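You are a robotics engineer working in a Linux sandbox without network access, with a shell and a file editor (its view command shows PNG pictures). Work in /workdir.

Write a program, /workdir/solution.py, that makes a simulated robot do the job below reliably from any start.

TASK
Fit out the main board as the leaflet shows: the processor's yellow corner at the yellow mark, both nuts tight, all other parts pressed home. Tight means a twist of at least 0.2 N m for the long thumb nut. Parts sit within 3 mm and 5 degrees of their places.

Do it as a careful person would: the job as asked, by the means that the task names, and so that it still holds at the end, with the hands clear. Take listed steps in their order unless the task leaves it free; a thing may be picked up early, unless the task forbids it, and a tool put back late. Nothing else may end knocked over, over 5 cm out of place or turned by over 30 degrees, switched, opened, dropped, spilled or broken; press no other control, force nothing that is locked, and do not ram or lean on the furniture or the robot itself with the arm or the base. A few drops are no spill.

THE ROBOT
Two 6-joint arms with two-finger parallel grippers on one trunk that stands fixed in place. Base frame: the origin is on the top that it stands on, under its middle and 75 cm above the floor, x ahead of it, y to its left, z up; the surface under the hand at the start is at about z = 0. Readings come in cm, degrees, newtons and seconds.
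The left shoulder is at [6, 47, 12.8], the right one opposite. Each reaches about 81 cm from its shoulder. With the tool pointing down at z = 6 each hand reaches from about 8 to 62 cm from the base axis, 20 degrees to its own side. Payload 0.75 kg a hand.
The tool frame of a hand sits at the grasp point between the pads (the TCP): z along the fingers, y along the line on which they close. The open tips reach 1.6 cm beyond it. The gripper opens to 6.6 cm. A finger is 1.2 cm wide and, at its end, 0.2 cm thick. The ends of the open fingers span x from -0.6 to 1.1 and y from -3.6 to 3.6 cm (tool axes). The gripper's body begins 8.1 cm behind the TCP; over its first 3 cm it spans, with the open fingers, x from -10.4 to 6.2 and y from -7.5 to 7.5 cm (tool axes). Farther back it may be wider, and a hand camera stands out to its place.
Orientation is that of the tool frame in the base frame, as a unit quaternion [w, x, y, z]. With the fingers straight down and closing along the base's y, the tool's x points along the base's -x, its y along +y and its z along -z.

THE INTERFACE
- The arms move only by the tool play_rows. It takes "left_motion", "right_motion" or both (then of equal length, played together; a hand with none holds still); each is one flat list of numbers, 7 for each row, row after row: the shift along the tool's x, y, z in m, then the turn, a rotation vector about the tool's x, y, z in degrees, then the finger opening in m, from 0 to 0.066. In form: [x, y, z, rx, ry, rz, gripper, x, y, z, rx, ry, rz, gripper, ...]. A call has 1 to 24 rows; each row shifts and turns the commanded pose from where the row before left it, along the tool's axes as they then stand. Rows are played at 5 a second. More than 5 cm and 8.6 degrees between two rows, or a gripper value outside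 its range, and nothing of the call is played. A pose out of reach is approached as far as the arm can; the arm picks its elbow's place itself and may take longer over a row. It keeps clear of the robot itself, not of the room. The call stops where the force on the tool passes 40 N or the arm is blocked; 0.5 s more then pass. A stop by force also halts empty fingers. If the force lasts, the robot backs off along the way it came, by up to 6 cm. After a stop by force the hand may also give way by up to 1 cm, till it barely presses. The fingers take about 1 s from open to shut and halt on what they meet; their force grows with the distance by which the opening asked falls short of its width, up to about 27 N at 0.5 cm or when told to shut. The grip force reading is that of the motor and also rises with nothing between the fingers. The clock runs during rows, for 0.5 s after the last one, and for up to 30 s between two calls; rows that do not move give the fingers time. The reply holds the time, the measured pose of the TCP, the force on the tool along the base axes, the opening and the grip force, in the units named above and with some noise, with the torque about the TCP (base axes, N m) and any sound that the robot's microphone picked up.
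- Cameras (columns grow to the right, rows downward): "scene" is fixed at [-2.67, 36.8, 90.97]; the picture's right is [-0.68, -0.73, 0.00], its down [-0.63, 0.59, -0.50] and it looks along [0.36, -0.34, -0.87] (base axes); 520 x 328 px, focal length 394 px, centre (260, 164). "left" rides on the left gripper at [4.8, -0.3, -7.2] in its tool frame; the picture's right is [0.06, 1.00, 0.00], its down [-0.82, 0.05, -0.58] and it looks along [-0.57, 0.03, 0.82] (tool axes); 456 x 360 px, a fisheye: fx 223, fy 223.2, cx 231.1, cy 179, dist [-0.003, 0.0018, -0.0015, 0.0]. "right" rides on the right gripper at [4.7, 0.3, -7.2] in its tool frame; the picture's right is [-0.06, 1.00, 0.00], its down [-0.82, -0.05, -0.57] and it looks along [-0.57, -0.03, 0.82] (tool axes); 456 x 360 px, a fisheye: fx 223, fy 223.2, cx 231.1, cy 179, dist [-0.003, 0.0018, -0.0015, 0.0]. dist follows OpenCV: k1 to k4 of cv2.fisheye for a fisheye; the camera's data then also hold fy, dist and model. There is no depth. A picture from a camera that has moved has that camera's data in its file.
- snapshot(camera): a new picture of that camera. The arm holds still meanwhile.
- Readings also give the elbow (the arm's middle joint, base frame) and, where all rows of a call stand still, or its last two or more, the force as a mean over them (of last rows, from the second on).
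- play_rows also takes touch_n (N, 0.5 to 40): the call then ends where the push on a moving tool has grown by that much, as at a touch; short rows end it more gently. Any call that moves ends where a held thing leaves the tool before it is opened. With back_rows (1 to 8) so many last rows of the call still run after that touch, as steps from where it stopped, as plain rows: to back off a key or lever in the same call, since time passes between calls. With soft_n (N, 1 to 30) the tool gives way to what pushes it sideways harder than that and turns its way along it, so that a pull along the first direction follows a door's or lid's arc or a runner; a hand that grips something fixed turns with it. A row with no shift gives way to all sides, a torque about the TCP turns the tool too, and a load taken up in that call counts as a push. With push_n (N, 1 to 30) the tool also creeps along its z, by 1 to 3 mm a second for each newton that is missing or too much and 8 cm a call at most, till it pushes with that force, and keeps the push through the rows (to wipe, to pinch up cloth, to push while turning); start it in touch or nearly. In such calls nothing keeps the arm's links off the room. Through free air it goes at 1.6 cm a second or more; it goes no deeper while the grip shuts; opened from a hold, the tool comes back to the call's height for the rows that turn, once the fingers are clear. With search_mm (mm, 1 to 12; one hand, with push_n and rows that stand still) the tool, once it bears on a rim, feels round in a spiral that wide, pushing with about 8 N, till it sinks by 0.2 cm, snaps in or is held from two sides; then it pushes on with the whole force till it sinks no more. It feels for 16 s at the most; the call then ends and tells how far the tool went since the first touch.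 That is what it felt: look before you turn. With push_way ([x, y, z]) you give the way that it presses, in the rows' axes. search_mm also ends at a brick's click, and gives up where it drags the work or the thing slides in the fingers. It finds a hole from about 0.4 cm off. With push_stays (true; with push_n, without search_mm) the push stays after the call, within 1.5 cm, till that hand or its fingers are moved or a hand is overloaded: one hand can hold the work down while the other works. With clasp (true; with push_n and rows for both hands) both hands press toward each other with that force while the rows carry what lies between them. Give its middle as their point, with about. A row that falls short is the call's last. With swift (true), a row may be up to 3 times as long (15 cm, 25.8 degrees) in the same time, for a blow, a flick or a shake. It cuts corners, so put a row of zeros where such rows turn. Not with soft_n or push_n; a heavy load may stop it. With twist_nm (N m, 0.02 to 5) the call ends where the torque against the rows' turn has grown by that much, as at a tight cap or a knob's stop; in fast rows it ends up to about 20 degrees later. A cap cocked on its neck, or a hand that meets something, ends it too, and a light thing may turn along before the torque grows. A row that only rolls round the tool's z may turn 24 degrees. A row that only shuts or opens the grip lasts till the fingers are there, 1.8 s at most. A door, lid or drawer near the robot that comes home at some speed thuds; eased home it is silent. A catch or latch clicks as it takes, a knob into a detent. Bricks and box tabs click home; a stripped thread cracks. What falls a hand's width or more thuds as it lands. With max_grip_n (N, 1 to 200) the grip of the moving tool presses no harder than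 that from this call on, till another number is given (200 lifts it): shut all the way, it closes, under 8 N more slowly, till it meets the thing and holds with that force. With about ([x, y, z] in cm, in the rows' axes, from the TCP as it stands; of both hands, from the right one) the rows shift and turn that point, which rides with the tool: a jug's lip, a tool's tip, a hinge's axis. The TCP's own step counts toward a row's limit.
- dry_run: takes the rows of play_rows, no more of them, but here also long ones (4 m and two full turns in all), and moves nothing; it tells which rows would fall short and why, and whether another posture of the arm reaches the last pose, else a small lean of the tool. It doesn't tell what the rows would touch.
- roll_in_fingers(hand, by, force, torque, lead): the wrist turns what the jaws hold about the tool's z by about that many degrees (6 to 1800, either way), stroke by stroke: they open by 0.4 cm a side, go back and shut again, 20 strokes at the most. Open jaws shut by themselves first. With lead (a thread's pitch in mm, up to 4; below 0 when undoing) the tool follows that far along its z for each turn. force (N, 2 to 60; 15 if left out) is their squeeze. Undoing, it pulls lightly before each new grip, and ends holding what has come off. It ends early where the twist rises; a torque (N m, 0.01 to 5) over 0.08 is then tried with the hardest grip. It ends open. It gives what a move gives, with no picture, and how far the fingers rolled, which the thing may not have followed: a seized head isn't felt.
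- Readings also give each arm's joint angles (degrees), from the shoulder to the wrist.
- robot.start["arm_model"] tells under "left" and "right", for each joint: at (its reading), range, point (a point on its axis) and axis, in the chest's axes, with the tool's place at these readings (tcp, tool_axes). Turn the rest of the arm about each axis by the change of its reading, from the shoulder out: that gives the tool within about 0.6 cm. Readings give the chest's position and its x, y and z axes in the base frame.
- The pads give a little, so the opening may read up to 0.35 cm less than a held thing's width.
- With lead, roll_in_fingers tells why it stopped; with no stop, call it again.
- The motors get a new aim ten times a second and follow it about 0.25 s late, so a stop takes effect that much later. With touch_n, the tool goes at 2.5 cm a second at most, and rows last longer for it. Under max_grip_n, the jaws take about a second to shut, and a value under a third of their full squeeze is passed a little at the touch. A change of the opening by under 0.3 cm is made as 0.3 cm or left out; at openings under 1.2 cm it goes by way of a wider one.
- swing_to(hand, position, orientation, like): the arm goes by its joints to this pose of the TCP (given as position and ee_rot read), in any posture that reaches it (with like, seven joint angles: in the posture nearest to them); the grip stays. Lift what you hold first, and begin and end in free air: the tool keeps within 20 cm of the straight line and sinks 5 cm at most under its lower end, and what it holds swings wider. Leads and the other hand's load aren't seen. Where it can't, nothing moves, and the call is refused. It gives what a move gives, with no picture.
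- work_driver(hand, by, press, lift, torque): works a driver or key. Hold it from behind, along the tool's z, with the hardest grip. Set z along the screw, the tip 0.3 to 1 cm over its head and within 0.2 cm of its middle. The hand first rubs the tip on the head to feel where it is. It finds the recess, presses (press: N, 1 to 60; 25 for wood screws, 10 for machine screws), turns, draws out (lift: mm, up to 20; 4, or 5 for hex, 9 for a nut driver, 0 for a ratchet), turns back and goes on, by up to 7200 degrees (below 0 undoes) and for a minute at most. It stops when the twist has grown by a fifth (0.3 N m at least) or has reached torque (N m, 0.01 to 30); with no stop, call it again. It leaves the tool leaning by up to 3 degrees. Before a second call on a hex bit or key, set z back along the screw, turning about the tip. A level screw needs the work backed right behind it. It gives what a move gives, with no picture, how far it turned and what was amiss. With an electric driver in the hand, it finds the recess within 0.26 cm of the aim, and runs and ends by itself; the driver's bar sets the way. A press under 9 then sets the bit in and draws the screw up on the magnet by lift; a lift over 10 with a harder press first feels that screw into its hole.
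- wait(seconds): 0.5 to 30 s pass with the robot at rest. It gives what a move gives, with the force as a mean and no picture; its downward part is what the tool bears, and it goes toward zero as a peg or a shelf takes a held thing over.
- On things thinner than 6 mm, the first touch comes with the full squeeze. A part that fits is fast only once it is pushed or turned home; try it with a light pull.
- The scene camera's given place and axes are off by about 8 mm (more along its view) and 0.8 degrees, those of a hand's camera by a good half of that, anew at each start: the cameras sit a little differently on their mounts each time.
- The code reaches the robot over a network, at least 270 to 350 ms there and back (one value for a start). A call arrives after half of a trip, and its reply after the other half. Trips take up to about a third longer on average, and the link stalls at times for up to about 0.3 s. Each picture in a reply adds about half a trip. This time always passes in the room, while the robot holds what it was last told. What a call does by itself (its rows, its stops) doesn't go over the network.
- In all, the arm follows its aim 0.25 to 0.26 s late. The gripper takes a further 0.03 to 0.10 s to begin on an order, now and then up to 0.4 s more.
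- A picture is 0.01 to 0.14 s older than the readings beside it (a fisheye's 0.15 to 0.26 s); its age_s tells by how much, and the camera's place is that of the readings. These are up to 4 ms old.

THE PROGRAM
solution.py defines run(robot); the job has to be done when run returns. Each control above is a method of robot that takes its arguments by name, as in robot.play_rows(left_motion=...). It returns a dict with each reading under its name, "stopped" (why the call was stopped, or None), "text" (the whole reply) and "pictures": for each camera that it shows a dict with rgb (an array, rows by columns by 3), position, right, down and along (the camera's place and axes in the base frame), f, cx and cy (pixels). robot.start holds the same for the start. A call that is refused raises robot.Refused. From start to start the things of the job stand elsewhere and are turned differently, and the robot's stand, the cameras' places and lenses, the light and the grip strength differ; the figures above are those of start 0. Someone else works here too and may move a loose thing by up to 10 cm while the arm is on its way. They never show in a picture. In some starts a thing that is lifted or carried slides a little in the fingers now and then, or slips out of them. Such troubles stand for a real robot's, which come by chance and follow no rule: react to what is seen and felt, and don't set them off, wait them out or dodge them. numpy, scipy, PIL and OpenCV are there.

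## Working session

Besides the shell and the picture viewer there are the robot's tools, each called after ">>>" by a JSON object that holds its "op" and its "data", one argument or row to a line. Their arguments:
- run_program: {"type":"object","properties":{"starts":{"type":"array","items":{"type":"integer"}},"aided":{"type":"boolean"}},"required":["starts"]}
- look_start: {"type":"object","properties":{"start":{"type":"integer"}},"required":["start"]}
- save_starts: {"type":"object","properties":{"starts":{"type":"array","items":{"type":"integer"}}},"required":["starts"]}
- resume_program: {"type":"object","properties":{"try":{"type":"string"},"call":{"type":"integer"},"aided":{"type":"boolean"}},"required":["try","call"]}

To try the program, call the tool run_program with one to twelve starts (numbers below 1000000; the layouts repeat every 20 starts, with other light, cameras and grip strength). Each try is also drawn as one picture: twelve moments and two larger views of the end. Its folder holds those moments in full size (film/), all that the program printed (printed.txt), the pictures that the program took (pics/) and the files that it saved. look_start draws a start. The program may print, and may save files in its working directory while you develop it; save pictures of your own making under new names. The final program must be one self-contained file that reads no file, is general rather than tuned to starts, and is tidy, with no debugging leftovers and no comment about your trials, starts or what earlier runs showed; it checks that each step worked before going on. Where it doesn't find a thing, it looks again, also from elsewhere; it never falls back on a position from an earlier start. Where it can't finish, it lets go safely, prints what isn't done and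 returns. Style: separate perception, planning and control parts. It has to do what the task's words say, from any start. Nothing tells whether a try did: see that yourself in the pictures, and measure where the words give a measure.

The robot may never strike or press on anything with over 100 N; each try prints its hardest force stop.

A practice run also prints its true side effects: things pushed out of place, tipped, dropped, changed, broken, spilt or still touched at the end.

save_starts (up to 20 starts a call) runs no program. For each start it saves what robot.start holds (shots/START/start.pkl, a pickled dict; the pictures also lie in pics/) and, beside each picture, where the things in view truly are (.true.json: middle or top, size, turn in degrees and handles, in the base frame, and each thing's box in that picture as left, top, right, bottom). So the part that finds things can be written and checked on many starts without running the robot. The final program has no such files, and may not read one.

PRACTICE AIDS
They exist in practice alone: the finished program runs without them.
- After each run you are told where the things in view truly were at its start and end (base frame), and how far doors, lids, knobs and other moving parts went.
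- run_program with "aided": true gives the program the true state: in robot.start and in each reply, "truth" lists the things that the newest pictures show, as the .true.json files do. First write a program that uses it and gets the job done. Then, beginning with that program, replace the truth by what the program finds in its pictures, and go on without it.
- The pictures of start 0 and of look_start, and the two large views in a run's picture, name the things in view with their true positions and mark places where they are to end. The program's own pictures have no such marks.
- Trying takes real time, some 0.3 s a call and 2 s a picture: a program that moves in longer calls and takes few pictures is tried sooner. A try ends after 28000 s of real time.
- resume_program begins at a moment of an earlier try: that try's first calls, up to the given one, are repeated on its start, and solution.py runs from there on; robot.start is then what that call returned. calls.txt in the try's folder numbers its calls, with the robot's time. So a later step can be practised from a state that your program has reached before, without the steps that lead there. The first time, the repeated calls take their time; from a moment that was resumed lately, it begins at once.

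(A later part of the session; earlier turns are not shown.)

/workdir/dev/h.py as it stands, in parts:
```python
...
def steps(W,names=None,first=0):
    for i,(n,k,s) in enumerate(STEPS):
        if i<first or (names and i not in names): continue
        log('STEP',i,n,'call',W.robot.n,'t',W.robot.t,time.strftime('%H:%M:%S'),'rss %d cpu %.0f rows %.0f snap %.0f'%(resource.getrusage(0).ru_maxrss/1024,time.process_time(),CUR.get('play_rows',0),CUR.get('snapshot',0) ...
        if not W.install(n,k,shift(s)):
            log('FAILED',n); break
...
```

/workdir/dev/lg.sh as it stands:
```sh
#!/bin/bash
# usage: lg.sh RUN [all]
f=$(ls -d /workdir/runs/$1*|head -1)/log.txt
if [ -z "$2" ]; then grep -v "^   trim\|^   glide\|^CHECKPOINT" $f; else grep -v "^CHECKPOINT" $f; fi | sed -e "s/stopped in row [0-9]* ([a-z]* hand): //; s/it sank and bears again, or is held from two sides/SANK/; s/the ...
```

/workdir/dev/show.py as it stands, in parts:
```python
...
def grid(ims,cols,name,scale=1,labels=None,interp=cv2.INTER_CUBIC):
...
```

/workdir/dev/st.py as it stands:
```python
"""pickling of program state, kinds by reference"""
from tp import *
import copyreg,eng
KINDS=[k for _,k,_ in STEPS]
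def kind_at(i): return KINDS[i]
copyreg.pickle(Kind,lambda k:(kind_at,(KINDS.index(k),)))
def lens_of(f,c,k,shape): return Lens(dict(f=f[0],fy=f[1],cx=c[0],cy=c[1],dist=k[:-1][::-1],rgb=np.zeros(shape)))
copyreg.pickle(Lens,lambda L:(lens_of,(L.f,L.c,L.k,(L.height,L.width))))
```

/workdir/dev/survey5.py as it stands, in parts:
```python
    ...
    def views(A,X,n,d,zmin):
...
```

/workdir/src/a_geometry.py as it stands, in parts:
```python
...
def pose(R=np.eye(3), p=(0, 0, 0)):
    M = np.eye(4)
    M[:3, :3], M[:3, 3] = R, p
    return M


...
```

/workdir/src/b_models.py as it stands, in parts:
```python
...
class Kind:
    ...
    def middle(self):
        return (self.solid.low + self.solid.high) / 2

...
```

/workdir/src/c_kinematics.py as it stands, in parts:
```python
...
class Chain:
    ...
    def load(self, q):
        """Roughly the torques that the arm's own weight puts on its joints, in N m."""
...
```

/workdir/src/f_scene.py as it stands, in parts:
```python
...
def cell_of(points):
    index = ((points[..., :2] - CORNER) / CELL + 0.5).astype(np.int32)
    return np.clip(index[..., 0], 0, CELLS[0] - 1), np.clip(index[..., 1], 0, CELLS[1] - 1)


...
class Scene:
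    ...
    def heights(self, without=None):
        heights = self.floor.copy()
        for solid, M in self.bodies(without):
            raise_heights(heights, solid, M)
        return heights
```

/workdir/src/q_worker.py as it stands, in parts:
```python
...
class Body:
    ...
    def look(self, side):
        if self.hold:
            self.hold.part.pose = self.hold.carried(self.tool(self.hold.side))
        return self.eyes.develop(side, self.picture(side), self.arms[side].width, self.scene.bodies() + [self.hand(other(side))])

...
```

>>> {"op": "run_program", "data": {
  "starts": [1,2,4,6,7,9],
  "aided": true
}}

```text
start 1: the program ran to its end; ended at 636 s after 273 calls; force stops 0; side effects: mb firmware is still touched; picture: runs/023_start1/film.png
truly, at the start (base frame, cm): processor middle [33.6, -16.5, 1.9], turned -90.0 degrees; heat sink middle [49.2, -29.5, 2.3], turned 105.0 degrees; processor fan middle [37.5, -28.5, 1.6], turned -90.0 degrees; long thumb nut middle [41.1, -12.3, 1.8], turned 82.0 degrees; blue memory module middle [28.0, -22.0, 2.6], turned -90.0 degrees; long thumb nut middle [38.0, -17.3, 1.8], turned -148.0 degrees; blue memory module middle [23.4, -22.0, 2.6], turned -90.0 degrees; green network card middle [37.5, 34.5, 1.6], turned -168.0 degrees; red sound card middle [37.7, 24.8, 2.0], turned 88.0 degrees; chipset cooler middle [49.9, 25.9, 1.9], turned -124.0 degrees; black beeper middle [41.3, 18.5, 1.5], turned -23.0 degrees; orange firmware module middle [31.0, 30.4, 1.5], turned 153.0 degrees; purple security module middle [50.8, 31.8, 1.5], turned -177.0 degrees; teal flash module middle [55.0, 22.2, 0.7], turned 94.0 degrees; yellow loopback plug middle [21.2, 32.0, 1.4], turned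 0.0 degrees; yellow loopback plug middle [21.5, 24.8, 1.4], turned -117.0 degrees
truly, at the end (base frame, cm): processor middle [39.7, -1.5, 3.7], turned -90.0 degrees; heat sink middle [49.2, -29.5, 2.3], turned 105.0 degrees; processor fan middle [37.5, -28.5, 1.6], turned -90.0 degrees; long thumb nut middle [41.1, -12.3, 1.8], turned 83.0 degrees; blue memory module middle [28.0, -22.0, 2.6], turned -90.0 degrees; long thumb nut middle [38.0, -17.3, 1.8], turned -148.0 degrees; blue memory module middle [23.4, -22.0, 2.6], turned -90.0 degrees; green network card middle [37.5, 34.5, 1.6], turned -168.0 degrees; red sound card middle [37.7, 24.8, 2.0], turned 88.0 degrees; chipset cooler middle [37.9, 7.0, 4.2], turned 0.0 degrees; black beeper middle [31.5, 7.7, 4.2], turned -4.0 degrees; orange firmware module middle [29.8, 32.9, 23.0], turned 141.0 degrees; purple security module middle [44.1, 10.2, 4.3], turned 90.0 degrees; teal flash module middle [44.1, 7.0, 4.3], turned 90.0 degrees; yellow loopback plug middle [21.2, 32.0, 1.4], turned 0.0 degrees; yellow loopback plug middle [21.5, 24.8, 1.4], turned -117.0 degrees

start 2: the program ran to its end; ended at 375 s after 149 calls; force stops 2, the hardest at 50 N; side effects: mb beeper is still touched; picture: runs/023_start2/film.png
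truly, at the start (base frame, cm): processor middle [33.6, -16.5, 1.9], turned -90.0 degrees; heat sink middle [52.9, -22.2, 2.1], turned -95.0 degrees; processor fan middle [33.8, -26.3, 1.6], turned 56.0 degrees; long thumb nut middle [43.3, -13.4, 1.8], turned -148.0 degrees; blue memory module middle [28.0, -22.0, 2.6], turned -90.0 degrees; long thumb nut middle [40.0, -19.7, 2.7], turned -90.0 degrees; blue memory module middle [23.4, -22.0, 2.6], turned -90.0 degrees; green network card middle [52.5, 30.1, 1.4], turned 0.0 degrees; red sound card middle [38.2, 26.8, 1.5], turned -38.0 degrees; chipset cooler middle [44.4, 24.0, 1.9], turned -105.0 degrees; black beeper middle [55.9, 22.1, 0.7], turned -145.0 degrees; orange firmware module middle [36.6, 34.2, 1.5], turned 134.0 degrees; purple security module middle [30.9, 31.2, 1.5], turned -78.0 degrees; teal flash module middle [54.2, 4.2, 0.7], turned -15.0 degrees; yellow loopback plug middle [16.5, 14.4, 0.6], turned -166.0 degrees; yellow loopback plug middle [16.9, 20.6, 0.6], turned 3.0 degrees
truly, at the end (base frame, cm): processor middle [39.7, -1.5, 3.7], turned -90.0 degrees; heat sink middle [52.9, -22.2, 2.1], turned -96.0 degrees; processor fan middle [33.8, -26.3, 1.6], turned 56.0 degrees; long thumb nut middle [43.3, -13.4, 1.8], turned -148.0 degrees; blue memory module middle [28.0, -22.0, 2.6], turned -90.0 degrees; long thumb nut middle [40.0, -19.7, 2.7], turned -90.0 degrees; blue memory module middle [23.4, -22.0, 2.6], turned -90.0 degrees; green network card middle [52.5, 30.1, 1.4], turned 0.0 degrees; red sound card middle [38.2, 26.8, 1.5], turned -39.0 degrees; chipset cooler middle [44.4, 24.0, 1.9], turned -105.0 degrees; black beeper middle [30.3, 33.6, 22.1], turned -105.0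 degrees; orange firmware module middle [36.6, 34.2, 1.5], turned 134.0 degrees; purple security module middle [30.9, 31.2, 1.5], turned -78.0 degrees; yellow loopback plug middle [16.5, 14.4, 0.6], turned -166.0 degrees; yellow loopback plug middle [16.9, 20.6, 0.6], turned 3.0 degrees; white loopback plug middle [18.1, 1.0, 0.6], turned 141.0 degrees

start 4: the program ran to its end; ended at 381 s after 161 calls; force stops 0; side effects: none; picture: runs/023_start4/film.png
truly, at the start (base frame, cm): processor middle [33.6, -21.5, 1.9], turned -90.0 degrees; heat sink middle [48.0, -33.5, 2.3], turned 73.0 degrees; processor fan middle [37.2, -30.7, 1.6], turned -113.0 degrees; long thumb nut middle [42.2, -18.9, 1.8], turned 65.0 degrees; blue memory module middle [28.0, -27.0, 2.6], turned -90.0 degrees; long thumb nut middle [40.0, -24.7, 2.7], turned -90.0 degrees; blue memory module middle [23.4, -27.0, 2.6], turned -90.0 degrees; green network card middle [52.1, 26.6, 1.5], turned -4.0 degrees; red sound card middle [39.2, 22.0, 1.5], turned 104.0 degrees; chipset cooler middle [43.5, 14.0, 1.9], turned -172.0 degrees; black beeper middle [54.5, 14.2, 0.7], turned -84.0 degrees; orange firmware module middle [44.7, 29.2, 1.5], turned 132.0 degrees; purple security module middle [32.0, 21.8, 1.5], turned -13.0 degrees; teal flash module middle [28.8, 17.3, 1.5], turned 18.0 degrees; yellow loopback plug middle [29.6, 29.1, 1.4], turned -112.0 degrees; yellow loopback plug middle [23.3, 17.1, 1.4], turned -135.0 degrees
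truly, at the end (base frame, cm): processor middle [39.7, -6.5, 3.7], turned -90.0 degrees; heat sink middle [48.0, -33.5, 2.3], turned 73.0 degrees; processor fan middle [37.2, -30.7, 1.6], turned -113.0 degrees; long thumb nut middle [42.2, -18.9, 1.8], turned 65.0 degrees; blue memory module middle [28.0, -27.0, 2.6], turned -90.0 degrees; long thumb nut middle [40.0, -24.7, 2.7], turned -90.0 degrees; blue memory module middle [23.4, -27.0, 2.6], turned -90.0 degrees; green network card middle [52.1, 26.5, 1.5], turned -5.0 degrees; red sound card middle [39.2, 22.0, 1.5], turned 103.0 degrees; chipset cooler middle [43.5, 14.0, 1.9], turned -172.0 degrees; black beeper middle [37.6, 14.3, 1.5], turned 138.0 degrees; orange firmware module middle [44.7, 29.2, 1.5], turned 132.0 degrees; purple security module middle [32.0, 21.8, 1.5], turned -13.0 degrees; teal flash module middle [28.8, 17.3, 1.5], turned 18.0 degrees; yellow loopback plug middle [29.6, 29.1, 1.4], turned -112.0 degrees; yellow loopback plug middle [23.3, 17.1, 1.4], turned -135.0 degrees

start 6: the program ran to its end; ended at 681 s after 297 calls; force stops 0; side effects: none; picture: runs/023_start6/film.png
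truly, at the start (base frame, cm): processor middle [33.6, -16.5, 1.9], turned -90.0 degrees; heat sink middle [49.8, -26.8, 2.3], turned 113.0 degrees; processor fan middle [38.6, -31.8, 1.6], turned 155.0 degrees; long thumb nut middle [41.6, -14.1, 1.8], turned -126.0 degrees; blue memory module middle [28.0, -22.0, 2.6], turned -90.0 degrees; long thumb nut middle [40.0, -19.7, 2.7], turned -90.0 degrees; blue memory module middle [23.4, -22.0, 2.6], turned -90.0 degrees; green network card middle [44.5, 36.0, 3.7], turned -90.0 degrees; red sound card middle [45.0, 28.7, 1.5], turned -20.0 degrees; chipset cooler middle [54.1, 25.7, 1.2], turned -73.0 degrees; black beeper middle [29.1, 20.2, 1.5], turned -111.0 degrees; orange firmware module middle [38.0, 27.6, 1.5], turned 146.0 degrees; purple security module middle [53.4, 35.5, 0.9], turned -31.0 degrees; teal flash module middle [37.2, 20.0, 1.5], turned 99.0 degrees; yellow loopback plug middle [26.4, 38.6, 1.4], turned 18.0 degrees; yellow loopback plug middle [15.6, 8.5, 0.6], turned 75.0 degrees
truly, at the end (base frame, cm): processor middle [39.9, -1.5, 3.8], turned -91.0 degrees; heat sink middle [49.8, -26.8, 2.3], turned 113.0 degrees; processor fan middle [38.6, -31.8, 1.6], turned 155.0 degrees; long thumb nut middle [41.6, -14.1, 1.8], turned -126.0 degrees; blue memory module middle [28.0, -22.0, 2.6], turned -90.0 degrees; long thumb nut middle [40.0, -19.7, 2.7], turned -90.0 degrees; blue memory module middle [23.4, -22.0, 2.6], turned -90.0 degrees; green network card middle [44.5, 36.0, 3.7], turned -90.0 degrees; red sound card middle [45.0, 28.7, 1.5], turned -20.0 degrees; chipset cooler middle [54.1, 25.7, 1.2], turned -73.0 degrees; black beeper middle [31.4, 7.6, 4.9], turned -7.0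 degrees; purple security module middle [53.4, 35.5, 0.9], turned -31.0 degrees; teal flash module middle [37.2, 20.0, 1.5], turned 99.0 degrees; yellow loopback plug middle [26.4, 38.6, 1.4], turned 18.0 degrees; yellow loopback plug middle [15.6, 8.5, 0.6], turned 75.0 degrees; white loopback plug middle [18.1, 31.0, 0.9], turned -13.0 degrees

start 7: the program ran to its end; ended at 510 s after 203 calls; force stops 0; side effects: none; picture: runs/023_start7/film.png
truly, at the start (base frame, cm): processor middle [33.6, -16.5, 1.9], turned -90.0 degrees; heat sink middle [47.9, -30.2, 2.3], turned 177.0 degrees; processor fan middle [37.5, -28.5, 1.6], turned -90.0 degrees; long thumb nut middle [40.0, -14.5, 2.7], turned -90.0 degrees; blue memory module middle [28.0, -22.0, 2.6], turned -90.0 degrees; long thumb nut middle [40.7, -18.3, 1.8], turned -60.0 degrees; blue memory module middle [23.4, -22.0, 2.6], turned -90.0 degrees; green network card middle [53.1, 28.7, 1.3], turned 2.0 degrees; red sound card middle [37.4, 31.1, 1.5], turned 26.0 degrees; chipset cooler middle [53.6, 2.3, 1.2], turned 61.0 degrees; black beeper middle [49.3, 21.8, 1.5], turned -11.0 degrees; orange firmware module middle [47.4, 28.6, 1.5], turned 95.0 degrees; purple security module middle [32.4, 31.4, 1.5], turned -173.0 degrees; teal flash module middle [53.4, 15.2, 1.1], turned 11.0 degrees; yellow loopback plug middle [12.6, 20.4, 0.6], turned 169.0 degrees; yellow loopback plug middle [20.5, 25.1, 1.4], turned 34.0 degrees
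truly, at the end (base frame, cm): processor middle [39.7, -1.5, 3.7], turned -90.0 degrees; heat sink middle [47.9, -30.2, 2.3], turned 177.0 degrees; processor fan middle [37.5, -28.5, 1.6], turned -90.0 degrees; blue memory module middle [28.0, -22.0, 2.6], turned -90.0 degrees; long thumb nut middle [40.7, -18.3, 1.8], turned -60.0 degrees; blue memory module middle [23.4, -22.0, 2.6], turned -90.0 degrees; green network card middle [53.1, 28.7, 1.3], turned 2.0 degrees; red sound card middle [37.4, 31.1, 1.5], turned 26.0 degrees; chipset cooler middle [37.9, 7.0, 4.2], turned 0.0 degrees; black beeper middle [31.5, 7.7, 4.2], turned -1.0 degrees; orange firmware module middle [47.4, 28.6, 1.5], turned 95.0 degrees; purple security module middle [32.4, 31.4, 1.5], turned -173.0 degrees; teal flash module middle [44.1, 7.0, 4.2], turned 90.0 degrees; yellow loopback plug middle [12.6, 20.4, 0.6], turned 169.0 degrees; yellow loopback plug middle [20.5, 25.1, 1.4], turned 34.0 degrees; white loopback plug middle [28.1, 30.5, 1.4], turned -150.0 degrees

start 9: the program ran to its end; ended at 284 s after 127 calls; force stops 0; side effects: mb beeper is still touched; picture: runs/023_start9/film.png
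truly, at the start (base frame, cm): processor middle [33.6, -16.5, 1.9], turned -90.0 degrees; heat sink middle [47.8, -22.0, 2.3], turned -90.0 degrees; processor fan middle [33.0, -27.6, 1.6], turned -19.0 degrees; long thumb nut middle [40.0, -14.5, 2.7], turned -90.0 degrees; blue memory module middle [28.0, -22.0, 2.6], turned -90.0 degrees; long thumb nut middle [40.0, -19.7, 2.7], turned -90.0 degrees; blue memory module middle [23.4, -22.0, 2.6], turned -90.0 degrees; green network card middle [51.3, 35.7, 1.5], turned 149.0 degrees; red sound card middle [44.5, 30.5, 3.7], turned -90.0 degrees; chipset cooler middle [43.8, 20.0, 2.0], turned 37.0 degrees; black beeper middle [50.9, 12.9, 1.5], turned -112.0 degrees; orange firmware module middle [35.8, 33.3, 1.5], turned -176.0 degrees; purple security module middle [42.9, 26.5, 1.5], turned -68.0 degrees; teal flash module middle [52.6, 24.8, 1.3], turned 12.0 degrees; yellow loopback plug middle [20.5, 24.5, 1.4], turned -38.0 degrees; yellow loopback plug middle [23.3, 10.5, 1.4], turned 86.0 degrees
truly, at the end (base frame, cm): processor middle [39.7, -1.5, 3.7], turned -90.0 degrees; heat sink middle [47.8, -22.0, 2.3], turned -90.0 degrees; processor fan middle [33.0, -27.6, 1.6], turned -19.0 degrees; long thumb nut middle [40.0, -14.5, 2.7], turned -90.0 degrees; blue memory module middle [28.0, -22.0, 2.6], turned -90.0 degrees; long thumb nut middle [40.0, -19.7, 2.7], turned -90.0 degrees; blue memory module middle [23.4, -22.0, 2.6], turned -90.0 degrees; green network card middle [51.2, 35.7, 1.5], turned 149.0 degrees; red sound card middle [44.5, 30.5, 3.7], turned -90.0 degrees; chipset cooler middle [43.8, 19.9, 2.0], turned 37.0 degrees; black beeper middle [29.3, 33.8, 22.3], turned 180.0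 degrees; orange firmware module middle [35.8, 33.3, 1.5], turned -176.0 degrees; purple security module middle [42.9, 26.5, 1.5], turned -68.0 degrees; teal flash module middle [52.7, 24.8, 1.2], turned 10.0 degrees; yellow loopback plug middle [20.5, 24.5, 1.4], turned -37.0 degrees; yellow loopback plug middle [23.3, 10.5, 1.4], turned 87.0 degrees
```

```bash
cd /workdir/dev; for s in 1 2 4 6 7 9; do echo == $s; grep -h "^!!\|FAILED\|Error" ../runs/023_start$s/log.txt | cut -c1-80 | tr '\n' ';'; echo; done; W=125 ./lg.sh 023_start9 | sed -n '/STEP 1/,$p' | head -40
```

```text
== 1
!! 102 beeper: the part did not find its socket;!! 121 chipset cooler: the part is not where it should be;!! 156 teal module: there is no way to its seat;!! 205 teal module: the part is not where it should be;!! 254 orange module: the part is not where it should be;!! 266 orange module: there is no way to its seat;!! 268 orange module: there is no way to its seat;!! 270 orange module: there is no way to its seat;!! 272 orange module: there is no way to its seat;FAILED orange module;
== 2
!! 67 beeper: the fingers did not meet the part as they should;!! 95 beeper: the hand was stopped;!! 124 beeper: the part did not find its socket;!! 141 beeper: the part did not find its socket;!! 148 beeper: the hand was stopped;FAILED beeper;
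== 4
!! 61 beeper: the part is not where it should be;!! 105 beeper: the part did not find its socket;!! 117 beeper: the part did not find its socket;!! 150 beeper: the part did not find its socket;!! 160 beeper: the part is not where it should be;FAILED beeper;
== 6
!! 98 beeper: the part is not where it should be;!! 148 beeper: the part is not where it should be;!! 196 beeper: the part is not where it should be;!! 245 beeper: the part is not where it should be;!! 296 beeper: the part is not where it should be;FAILED beeper;
== 7
!! 64 beeper: the part is not where it should be;!! 70 beeper: the part is not where it should be;!! 126 chipset cooler: the part is not where it should be;!! 165 teal module: the part is not where it should be;!! 202 purple module: there is no way to its seat;!! 202 purple module: there is no way to its seat;!! 202 purple module: there is no way to its seat;!! 202 purple module: there is no way to its seat;!! 202 purple module: there is no way to its seat;FAILED purple module;
== 9
!! 102 beeper: the part did not find its socket;!! 107 beeper: the hand was stopped;!! 108 beeper: the hand was stopped;!! 109 beeper: the hand was stopped;!! 126 beeper: the part did not find its socket;FAILED beeper;
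STEP 1 beeper call 61 t 125.6 14:36:52 rss 213 cpu 25 rows 89 snap 37
  at [13.45  9.97  1.47] up [ 0.13  0.99 -0.01] True
 > 61 pick l w1.4 t17lo c5.4
  confirm True True  [0.02 0.02 0.01 | -5.2 1.7 -0.9] T err[0.07 0.08 -0.01] yaw -112/-112 tilt 90/90
  held  0.36 n 101  [-0.17 0.03 -0.11 | -0.2 -2.1 0.3] w 1.27 T err[0.15 0.03 -0.11] yaw -112/-112 tilt 90/88
 > 70 stage l w1.4 t13lo c4.7 @-15,19 up[0.0, -1.0, 0.0]
  held  0.56 n 87  [-0.00 -0.01 -0.00 | 0.0 0.5 0.0] w 1.27 T err[-0.03 -0.17 -0.13] yaw -158/180 tilt 92/91
  confirm True True  [-0.20 0.07 -0.03 | -1.0 -23.9 -0.0] T err[0.01 -0.12 -0.15] yaw -180/-180 tilt 90/89
  at [-15.19  18.08   1.35] up [-0.41 -0.91  0.01] True
 > 78 pick l w1.4 t45 c3.0
  confirm True True  [-0.01 0.09 0.16 | 0.7 18.4 0.5] T err[0.01 -0.03 -0.01] yaw -180/-179 tilt 90/90
  at [-15.19  18.17   1.49] up [ 1.  -0.1 -0. ] True
 > 80 pick l w1.4 t46 c2.7
  confirm True True  [-0.01 0.00 -0.00 | -0.1 -3.4 0.2] T err[0.00 -0.02 -0.01] yaw -180/180 tilt 90/90
  held  0.55 n 74  [0.10 0.00 0.05 | 0.1 0.6 -0.1] w 1.27 T err[-0.06 -0.00 -0.11] yaw -179/-177 tilt 90/90
 > 88 seat l w1.4 t45lo c1.3
  held  0.74 n 59  [-0.00 0.01 -0.00 | 0.1 -0.4 -0.2] w 1.27 T err[-0.03 0.05 0.05] yaw 100/95 tilt 1/1
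   wriggle from [-0.00 -0.04 1.05 | -0.2 -0.4 0.0]
   wriggled to [-0.03 -0.05 0.55 | -0.2 0.3 0.3] False
  held  0.70 n 52  [-0.06 0.00 -0.03 | 0.1 0.6 -0.1] w 1.27 T err[-0.01 -0.00 -0.03] yaw 95/90 tilt 2/1
   wriggle from [-0.03 -0.03 0.57 | 0.5 0.3 0.4]
   wriggled to [-0.04 -0.08 0.53 | -0.1 0.1 0.2] False
  held  0.66 n 53  [-0.05 -0.01 -0.03 | 0.2 0.6 -0.1] w 1.27 T err[-0.02 -0.04 -0.03] yaw 95/90 tilt 3/1
!! 102 beeper: the part did not find its socket
  held  0.68 n 65  [0.01 -0.01 -0.00 | 0.5 1.2 -0.1] w 1.27 T err[-0.02 0.03 -0.03] yaw 95/65 tilt 3/2
 > 104 seat l w1.4 t47lo c2.5
  held  0.62 n 65  [-0.02 0.00 -0.01 | 0.1 -0.0 -0.1] w 1.27 T err[0.03 0.06 -0.07] yaw 30/30 tilt 1/0
   [107] {left_motion: 9}   left hand out of reach, approached as far as the arm can: row 7 (row 7: joint 5 at its end (1 is 
!! 107 beeper: the hand was stopped
   [108] {left_motion: 5}   left hand out of reach, approached as far as the arm can: row 4 (row 4: joint 5 at its end (1 is 
!! 108 beeper: the hand was stopped
   [109] {left_motion: 5}   left hand out of reach, approached as far as the arm can: row 4 (row 4: joint 5 at its end (1 is 
!! 109 beeper: the hand was stopped
  held  0.87 n 66  [-0.00 0.01 0.00 | -0.1 -0.4 0.1] w 1.27 T err[0.01 0.05 -0.01] yaw 5/5 tilt 8/7
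 > 111 seat l w1.4 t47lo c2.4
  held  0.78 n 67  [0.03 -0.01 0.01 | -0.0 0.9 0.1] w 1.27 T err[0.02 0.03 0.02] yaw 90/90 tilt 3/3
   wriggle from [0.20 -0.36 3.18 | -3.8 -7.2 -5.7]
   wriggled to [-0.11 -0.23 0.75 | -1.1 -0.4 -0.5] False
  held  0.63 n 50  [-0.12 0.00 -0.01 | -0.1 17.9 0.5] w 1.27 T err[0.05 0.11 -0.12] yaw 91/91 tilt 7/17
   wriggle from [0.06 0.25 0.72 | 15.6 -7.0 -0.4]
```

```bash
cd /workdir/dev; cat > lg.sh <<'E'
#!/bin/bash
# usage: lg.sh RUN FROMCALL TOCALL [all]   (compact log)
f=$(ls -d /workdir/runs/$1*|head -1)/log.txt
python3 - "$f" "${2:-0}" "${3:-99999}" "$4" <<'P'
import sys,re
f,a,b,al=sys.argv[1],int(sys.argv[2]),int(sys.argv[3]),sys.argv[4]; n=0
for l in open(f):
    l=l.rstrip(); m=re.match(r'(?: > (?:locate )?|!! |   \[|   glide |   trim |STEP.* call )(\d+)',l)
    if m: n=int(m.group(1))
    if not a<=n<=b or l.startswith('CHECK') or (not al and re.match('   (trim|glide)',l)) or l.startswith('  at '): continue
    for x,y in ((r'stopped in row \d+ \(\w+ hand\): ',''),('play_rows ',''),(r"'\w+_motion': \d+(, )?",''),('located True ',''),('True sup ',''),("'",''),(r' t [\d.]+ \d\d:.*',''),(r'(?<![\d])0\.(\d)',r'.\1'),(r'-\.00?\b','0'),(r'\.00?\b(?!\d)',''),(' +',' '),('located False','noloc'),('True True','ok'),('T err','T'),(r'\{\} ',''),('wriggled to','wr>'),('wriggle from','wr<'),(' False$',''),('the part ','')):
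        l=re.sub(x,y,l) if x!=r'\.00?\b(?!\d)' else re.sub(r'(?<=\d)\.0\b(?!\d)','',l).replace(' .00',' 0').replace('[.00','[0')
    print(l[:150])
P
E
./lg.sh 023_start6 60 150; ./lg.sh 023_start4 56 120
```

```text
 held .70 n 54 [-.06 .01 -.03 | -.2 -.1 .1] w 1.27 T[.05 -.06 -.06] yaw -109/67 tilt 90/90
 > 68 stage l w1.4 t60lo c3.3 @-8,23 up[.0, .0, 1]
 held .71 n 45 [.02 0 .01 | .1 .3 -.4] w 1.27 T[-.11 .02 .04] yaw 55/50 tilt 2/0
 confirm ok [-.09 -.02 -.03 | -.5 .8 7.1] T[-.10 -.06 -.08] yaw 50/52 tilt 0/1
 > 76 pick l w1.4 t1 c.4
 confirm ok [.07 .06 .03 | .2 .0 -1.5] T[-.03 0 -.05] yaw 50/-39 tilt 0/1
 held .61 n 37 [-.02 .01 -.02 | 0 .2 .0] w 1.25 T[.03 .07 -.16] yaw 49/-34 tilt 1/1
 > 85 seat l w1.4 t0 c.4
 held False sup .17 n 38 w 1.25 T[.20 .04 -.06] yaw -6/-90 tilt 1/0
 wr< [0 -.01 1.06 | .2 .1 -.1]
 wr> [.04 .01 .47 | .1 0 .0]
 held False sup .22 n 35 w 1.25 T[.05 .05 -.13] yaw -6/-90 tilt 1/0
 bore 10 to [.03 0 .45 | -.2 -.1 -.1]
 bore 16 to [.02 0 .44 | .1 -.1 .3]
 held False sup .17 n 32 w 1.25 T[.04 .04 -.16] yaw -6/-90 tilt 1/0
 confirm False False [0 0 0 | .0 .0 .0] T[.14 .14 -.37] yaw -7/-90 tilt 6/0
!! 98 beeper: is not where it should be
 > locate 98 [-5.961 4.739 3. ]
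 find 3 views (array([-9.7 , 41.92, 1.28]), array([.82, .51, .27]), np.False_, T[-3.60 37.32 -3.62] yaw -7/-13 tilt 6/74)
 find 5 views None
 find 18 views (array([-6.06, 4.68, 4.93]), array([.04, .08, 1. ]), np.True_, T[.04 .08 .03] yaw -7/-33 tilt 6/5)
 > 144 pick l w1.4 t5 c.5
 confirm False True [0 0 0 | .0 .0 .0] T[.04 .08 .03] yaw -7/-93 tilt 6/5
!! 148 beeper: is not where it should be
 > locate 148 [-6.06 4.678 3. ]
 find 3 views (array([-12.06, 41.5 , 1.53]), array([ .14, -.94, -.32]), np.False_, T[-5.96 36.90 -3.37] yaw -7/-64 tilt 6/109)
 find 5 views None
 find 18 views (array([-6.06, 4.68, 4.92]), array([0. , .08, 1. ]), np.True_, T[.04 .08 .02] yaw -7/-62 tilt 6/5)
 confirm ok [0 .04 -.22 | -.4 .2 -.1] T[.07 .04 -.03] yaw -90/-0 tilt 0/1
STEP 1 beeper call 58
 > 58 pick l w1.4 t30 c3.2
 confirm False True noloc [0 0 0 | .0 .0 .0] T[.05 .02 -.02] yaw -84/3 tilt 90/89
!! 61 beeper: is not where it should be
 > locate 61 [17.049 16.218 .682]
 find 3 views (array([17.08, 16.21, .72]), array([1. , .01, 0. ]), np.True_, T[.08 .01 .02] yaw -84/-165 tilt 90/90)
 > 65 pick l w1.4 t30 c3.5
 confirm ok noloc [-.01 0 0 | -.6 3.4 -.3] T[.07 .01 .02] yaw -84/-173 tilt 90/90
 held .70 n 54 noloc [.01 .01 .14 | -.5 3.2 .7] w 1.28 T[-.02 .02 -.16] yaw -175/-128 tilt 90/93
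 > 73 stage l w1.4 t63lo c2.9 @0,18 up[.0, .0, 1]
 held .68 n 47 [0 .02 -.03 | -.1 -3.6 1.1] w 1.28 T[.09 .02 .01] yaw 36/-135 tilt 3/4
 confirm ok [-.05 -.04 -.01 | -.4 0 -14.7] T[.03 -.03 -.07] yaw 36/-150 tilt 0/0
 > 82 pick l w1.4 t0 c.4
 confirm ok [.02 .02 .01 | -.1 -.1 .5] T[.05 -.01 -.06] yaw 36/31 tilt 0/0
 held .54 n 41 [-.08 .02 -.06 | .1 .6 0] w 1.28 T[.02 0 -.09] yaw 36/31 tilt 1/1
 > 91 seat l w1.4 t1 c.5
 held .46 n 45 [.03 .01 .01 | -.3 0 .1] w 1.28 T[0 .07 -.05] yaw -174/-180 tilt 2/1
 wr< [.01 .02 1.04 | -.1 -.1 .1]
 wr> [-.02 -.04 .50 | -.2 .1 .0]
 held False sup .22 n 43 w 1.28 T[0 .01 -.10] yaw -175/-180 tilt 1/0
 wr< [-.01 -.03 .53 | -.2 .1 .1]
 wr> [0 -.03 .51 | 0 -.4 -.2]
 held False sup .19 n 42 w 1.28 T[.01 .01 -.09] yaw -175/180 tilt 1/0
 bore 10 to [-.01 -.02 .51 | -.4 -.3 0]
 bore 16 to [0 -.02 .50 | -.5 -.4 -.2]
 held False sup .20 n 43 w 1.28 T[.01 .03 -.10] yaw -175/180 tilt 0/1
!! 105 beeper: did not find its socket
 held .45 n 42 [.03 0 .01 | 0 .2 0] w 1.28 T[-.04 .01 -.02] yaw -175/110 tilt 0/1
 > 107 seat l w1.4 t1 c1.5
 held .44 n 43 [0 0 -.01 | 0 .2 0] w 1.28 T[0 .02 -.05] yaw -105/140 tilt 1/0
 wr< [0 .01 .89 | -.2 .0 .2]
 wr> [.02 -.04 .59 | -.1 -.2 .2]
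 held False sup .18 n 43 w 1.28 T[.03 0 -.11] yaw -64/-180 tilt 1/0
 wr< [.01 -.02 .60 | -.1 -.2 .2]
 wr> [.01 -.02 .60 | -.2 0 .4]
 held False sup .19 n 44 w 1.28 T[.03 .02 -.10] yaw -64/-180 tilt 1/0
!! 117 beeper: did not find its socket
 held .34 n 42 [-.02 0 -.02 | 0 .5 .0] w 1.28 T[0 0 -.07] yaw -64/-135 tilt 0/0
 > 119 stage l w1.4 t2 c2.5 @0,18 up[.0, .0, 1]
 held .54 n 41 [.02 0 -.01 | .0 .6 0] w 1.28 T[.01 -.08 -.08] yaw -64/-155 tilt 0/0
```

```bash
cd /workdir/dev; ./lg.sh 023_start1 104 260 | grep -v "wr<\|^ find"; cat > pick_shots.py <<'E'
import sys,glob,cv2,re
from show import grid
run,pat=sys.argv[1],sys.argv[2]; ims=[];lab=[]
for d in sorted(glob.glob(f'/workdir/runs/{run}_start*')):
    for l in open(d+'/log.txt'):
        m=re.match(r'!! (\d+) (.*)',l)
        if m and re.search(pat,l):
            fs=[f for f in sorted(glob.glob(d+'/shots/*.png')) if int(f[-8:-4])<=int(m.group(1))]
            im=cv2.imread(fs[-1])[...,::-1].copy(); cv2.putText(im,d.split('_')[-1],(3,292),0,0.5,(255,0,0),1); ims.append(im)
grid(ims[:18],6,'a',labels=['']*99); print(len(ims))
E
python3 pick_shots.py 023 "not where"
```

```text
 > 104 seat l w1.4 t1 c1.3
 held False sup .29 n 45 w 1.28 T[.10 .09 .04] yaw -4/-180 tilt 1/0
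 wr> [-.01 .02 .52 | 0 -.1 -.2]
 held False sup .24 n 46 w 1.28 T[.01 .06 -.08] yaw -4/180 tilt 1/0
 wr> [.02 0 .38 | .1 -.1 -.3]
 held False sup .27 n 39 w 1.28 T[.04 .04 -.02] yaw -4/180 tilt 1/0
 [117] heard: snap
 bore 10 to [.02 .01 0 | -.1 -.1 .0] True
STEP 2 chipset cooler call 119
 > 119 pick l w2.4 t0 c.3
 confirm False True [0 0 0 | .0 .0 .0] T[0 -.01 -.08] yaw -124/-36 tilt 0/0
!! 121 chipset cooler: is not where it should be
 > locate 121 [12.396 22.886 1.824]
 > 129 pick l w2.4 t1 c.4
 confirm True False [0 -.01 .01 | .0 .3 .2] T[.04 -.01 -.03] yaw -124/146 tilt 0/1
 held .38 n 392 [0 -.01 -.04 | -.6 -.5 .2] w 2.32 T[-.04 -.03 .04] yaw -124/146 tilt 0/1
 > 137 seat l w2.4 t1 c.0
 held .35 n 382 [.02 .01 .02 | .1 -.1 .1] w 2.32 T[-.02 .06 .14] yaw 0/-90 tilt 1/1
 wr> [0 -.04 .55 | .1 .1 -.3]
 held .35 n 385 [-.02 0 -.02 | -.1 -.2 .1] w 2.32 T[.05 .03 .01] yaw 0/-90 tilt 2/0
 bore 10 to [.01 -.01 .42 | -.1 -.3 0]
 [146] heard: snap
 bore 16 to [-.01 0 .12 | -.1 -.1 0] True
STEP 3 teal module call 148
 > 148 pick l w2.2 t1 c4.3
 confirm ok [.01 -.01 -.02 | -.3 .2 .1] T[0 .01 -.01] yaw 94/4 tilt 90/89
 held .62 n 55 [-.08 0 -.33 | 0 .8 .1] w 2.08 T[.02 .11 -.17] yaw 85/4 tilt 90/88
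 > 156 NO MOVE
!! 156 teal module: there is no way to its seat
 held .59 n 55 [.02 0 .01 | .0 .1 -.1] w 2.08 T[.01 .12 -.16] yaw 78/4 tilt 90/88
 > 158 stage l w2.2 t1 c4.9 @7,23 up[.0, 1, .0]
 held .64 n 59 [-.04 0 -.01 | 0 -.3 -.1] w 2.08 T[-.01 -.07 -.20] yaw 89/-180 tilt 92/90
 confirm ok [.01 .06 .07 | -.1 -.1 -.2] T[.01 -.01 -.07] yaw -88/180 tilt 90/90
 > 167 pick l w2.2 t45lo c2.2
 confirm ok [0 0 .01 | .1 0 .6] T[-.01 -.01 -.05] yaw -88/-179 tilt 90/90
 held .71 n 46 [-.11 .02 -.07 | -.1 -1 .1] w 2.10 T[-.04 -.05 -.05] yaw 3/-179 tilt 90/91
 > 175 seat l w2.2 t46 c1.3
 held .88 n 31 [.07 0 .09 | .0 4.4 .1] w 2.10 T[.01 -.03 -.15] yaw 91/0 tilt 1/4
 wr> [-.12 -.13 .46 | -.2 .1 .1]
 held .89 n 31 [-.02 0 .04 | .0 2.2 0] w 2.10 T[.05 -.11 -.15] yaw 91/0 tilt 2/2
 bore 10 to [-.03 -.22 .43 | -.3 -.4 .0]
 bore 16 to [-.01 -.21 .19 | -.4 .0 .3]
 held .80 n 31 [-.01 0 .05 | .0 1 0] w 2.08 T[.02 -.07 -.22] yaw 91/0 tilt 4/1
 confirm ok [-.01 -.19 .13 | 1.6 .1 -.1] T[.01 -.19 -.19] yaw 90/0 tilt 12/0
 > 191 pick l w1.3 t0 c.4
 confirm ok [.08 .43 .16 | 11 -2.1 .2] T[.05 .02 -.05] yaw 90/0 tilt 12/12
 > 194 faste l w.0 t15 c.0
 confirm ok [-.02 .08 -.01 | 2.7 .6 .1] T[.04 .04 -.07] yaw 90/0 tilt 12/14
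 bore 10 to [ .57 -.04 2.73]
 bore 16 to [.85 .17 2.58]
 bore 22 to [.76 .34 2.51]
 confirm False False [0 0 0 | .0 .0 .0] T[-.16 -.36 .03] yaw 90/0 tilt 18/14
!! 205 teal module: is not where it should be
 > locate 205 [6.635 3.844 3. ]
 > 209 pick l w1.3 t17lo c.6
 confirm ok [0 0 0 | -.4 -.4 .0] T[.06 .05 -.05] yaw 90/178 tilt 18/17
 held .58 n 47 [-.07 0 -.02 | .0 -1.2 .1] w 1.30 T[.04 .09 -.09] yaw 90/177 tilt 18/18
 > 218 seat l w1.3 t1 c.1
 held .58 n 43 [.01 .01 0 | .1 -.4 .2] w 1.28 T[0 .04 -.03] yaw 90/180 tilt 0/0
 wr> [-.02 .04 .45 | .2 .0 -.2]
 held False sup .23 n 45 w 1.28 T[.04 .10 -.04] yaw 90/180 tilt 0/0
 bore 10 to [-.03 .01 .27 | -.2 -.2 .1]
 [230] heard: snap
 bore 16 to [-.09 -.01 -.05 | .0 .1 .1] True
STEP 4 purple module call 232
 > 232 pick l w2.2 t30 c3.3
 confirm ok [.01 -.02 0 | .2 .1 .3] T[.01 -.02 -.05] yaw -177/92 tilt 90/90
 held .84 n 53 [.03 0 .02 | -.1 -.9 .1] w 2.08 T[.02 0 -.09] yaw -177/92 tilt 90/89
 > 241 seat l w2.2 t59lo c2.2
 held .80 n 53 [-.02 .01 0 | -.1 -.4 .1] w 2.08 T[.04 .09 .04] yaw 90/0 tilt 2/0
 wr> [-.02 -.04 .43 | 0 .3 .2]
 held .80 n 36 [-.01 0 0 | 0 0 .0] w 2.08 T[.04 .01 .03] yaw 90/0 tilt 2/0
 bore 10 to [.02 -.06 .38 | 0 -.1 .2]
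 [250] heard: snap
 bore 16 to [-.05 -.05 .03 | .3 -.3 .3] True
STEP 5 orange module call 252
 > 252 pick l w2.2 t29 c2.8
 confirm False True [0 0 0 | .0 .0 .0] T[3.51 4.74 -.03] yaw 157/-117 tilt 90/89
!! 254 orange module: is not where it should be
 > locate 254 [-6.488 27.445 1.473]
 > 258 pick l w2.3 t15 c4.7
 confirm ok [0 0 0 | 0 -.1 0] T[-.02 .04 -.01] yaw 157/-117 tilt 90/89
14
```

View /workdir/v/a.png

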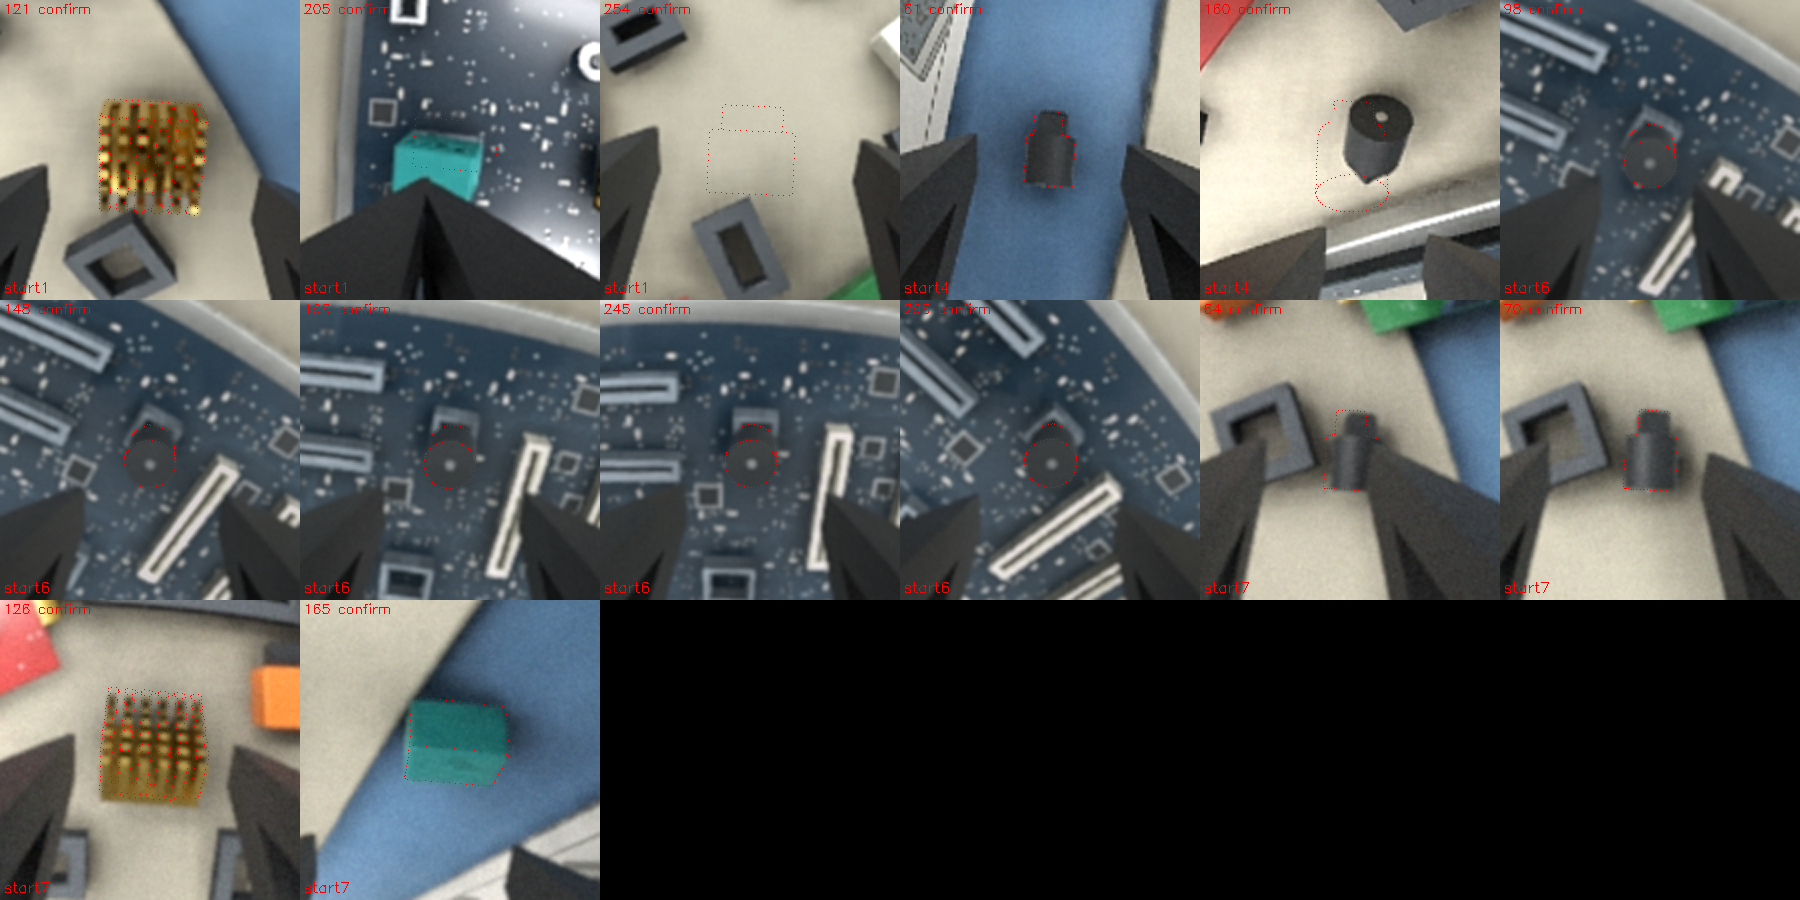

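```bash
cd /workdir/dev; ./lg.sh 023_start1 258 268; ./lg.sh 023_start2 58 96 all | cut -c1-130; cat > t25.py <<'E'
import os; os.chdir('/tmp'); import sys; sys.path.insert(0,'/workdir/dev')
from h import *
W,n,x=pickle.load(open('/workdir/runs/023_start7/cp_4.pkl','rb')); p=W.scene.parts[4]; print(p.middle(),p.pose[2,:3],p.sure)
H=np.maximum(W.scene.heights(),W.scene.clutter); i,j=cell_of(p.middle()); im=cv2.applyColorMap((H[i-90:i+90,j-90:j+90][::-1,::-1]*40).clip(0,255).astype(np.uint8),cv2.COLORMAP_JET)[...,::-1]
grid([cv2.resize(im,(360,360))]+[np.clip(look(v,p.middle(),6,360),0,255).astype(np.uint8) for v in p.views[:2]],3,'a')
E
python3 t25.py
```

```text
 > 258 pick l w2.3 t15 c4.7
 confirm ok [0 0 0 | 0 -.1 0] T[-.02 .04 -.01] yaw 157/-117 tilt 90/89
 held .80 n 45 [.16 .02 -.29 | .0 -8.7 .3] w 2.20 T[.06 .03 .21] yaw 80/-118 tilt 90/89
 > 266 NO MOVE
!! 266 orange module: there is no way to its seat
 held .84 n 45 [0 0 -.02 | .0 .7 -.1] w 2.20 T[.10 .09 .25] yaw 78/-117 tilt 90/89
 > 268 NO MOVE
!! 268 orange module: there is no way to its seat
STEP 1 beeper call 58
 > 58 pick l w1.4 t35 c4.8
 confirm ok [0 0 -.01 | 1.4 .9 .2] T[.03 .07 0] yaw -145/129 tilt 90/90
 glide 62 err [.18 .08 .22 | -.3 -.6 -.1] F [-24, 5.8, 2.1]
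 glide 63 err [.30 .09 .97 | -1 -1.4 -1.1] F [5.7, .1, 12.8]
 glide 64 err [.29 .06 1.27 | -1.3 -1.8 -1.1] F [-11.1, 5.5, 19]
 glide 65 err [.32 .11 1.10 | -1 -2.2 -1.8] F [-17.9, 6.3, 19.6]
 [67] left hand out of reach, approached as far as the arm can: row 1 (row 1: the arm cant take that pose from this posture; short
!! 67 beeper: the fingers did not meet as they should
 glide 68 err [-.42 -.40 -.84 | -.6 -1.4 .9] F [26.1, -6.6, -2.6]
 > locate 68 [18.432 19.166 .698]
 find 2 views (array([18.68, 18.72, .72]), array([ 1. , -.06, .01]), np.False_, T[.08 .02 .02] yaw -55/-68 tilt 90/89)
 find 4 views (array([18.67, 18.7 , .67]), array([-.63, -.78, .01]), np.False_, T[.07 0 -.03] yaw -55/-55 tilt 90/89)
 > 76 pick l w1.4 t16 c5.2
 confirm ok [.01 0 0 | -4.5 -3.4 -.1] T[.08 .01 -.03] yaw -55/-57 tilt 90/89
 glide 80 err [-.16 -.07 -.89 | -1 -.6 .5] F [17.3, -7.2, -3.6]
 glide 81 err [.08 -.24 -.05 | -1.3 -.8 1] F [-14.5, 7, 6.9]
 glide 83 err [-.12 .03 -.51 | -.6 -.6 .6] F [.4, -.7, -7.8]
 held .73 n 52 [-.13 .02 -.22 | -.2 3.9 -.5] w 1.27 T[.03 -.11 -.12] yaw -54/-60 tilt 90/86
 > 84 stage l w1.4 t6 c4.8 @-15,19 up[.7, -.7, .0]
 held .72 n 52 [-.01 -.01 .01 | .0 -.1 .4] w 1.27 T[-.03 -.09 -.16] yaw 4/-0 tilt 94/89
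 glide 87 err [.55 -1.12 -.42 | -1.4 -1.8 1.6] F [.4, -1.8, 18.9]
 glide 89 err [.03 -.55 -.99 | -.6 -.6 1.5] F [.1, .0, -8.3]
 confirm ok [.03 -.05 -.05 | 3.5 .4 .7] T[.02 -.09 -.17] yaw 2/0 tilt 90/88
 > 90 pick l w1.4 t43 c2.8
 confirm ok [-.03 .14 .20 | -2.2 .7 -.2] T[-.01 .04 -.01] yaw 2/2 tilt 90/90
 glide 94 err [1.25 -1.50 .11 | -5 -2.4 .4] F [.2, -2.7, 4]
 [95] the force on the tool passed its limit at 45 N (the readings are from after the stop); SYNC
!! 95 beeper: the hand was stopped
 glide 96 err [1.49 -1.18 2.39 | -4.9 -1.9 -.2] F [.9, .6, -9.3]
 > locate 96 [-14.406 18.945 1.491]
 find 2 views (array([-14.39, 18.88, 1.48]), array([ .68, -.73, .01]), np.True_, T[.01 -.02 -.02] yaw 2/1 tilt 90/90)
[-5.124 28.386  1.477] [ 0.001 -1.     0.008] True
```

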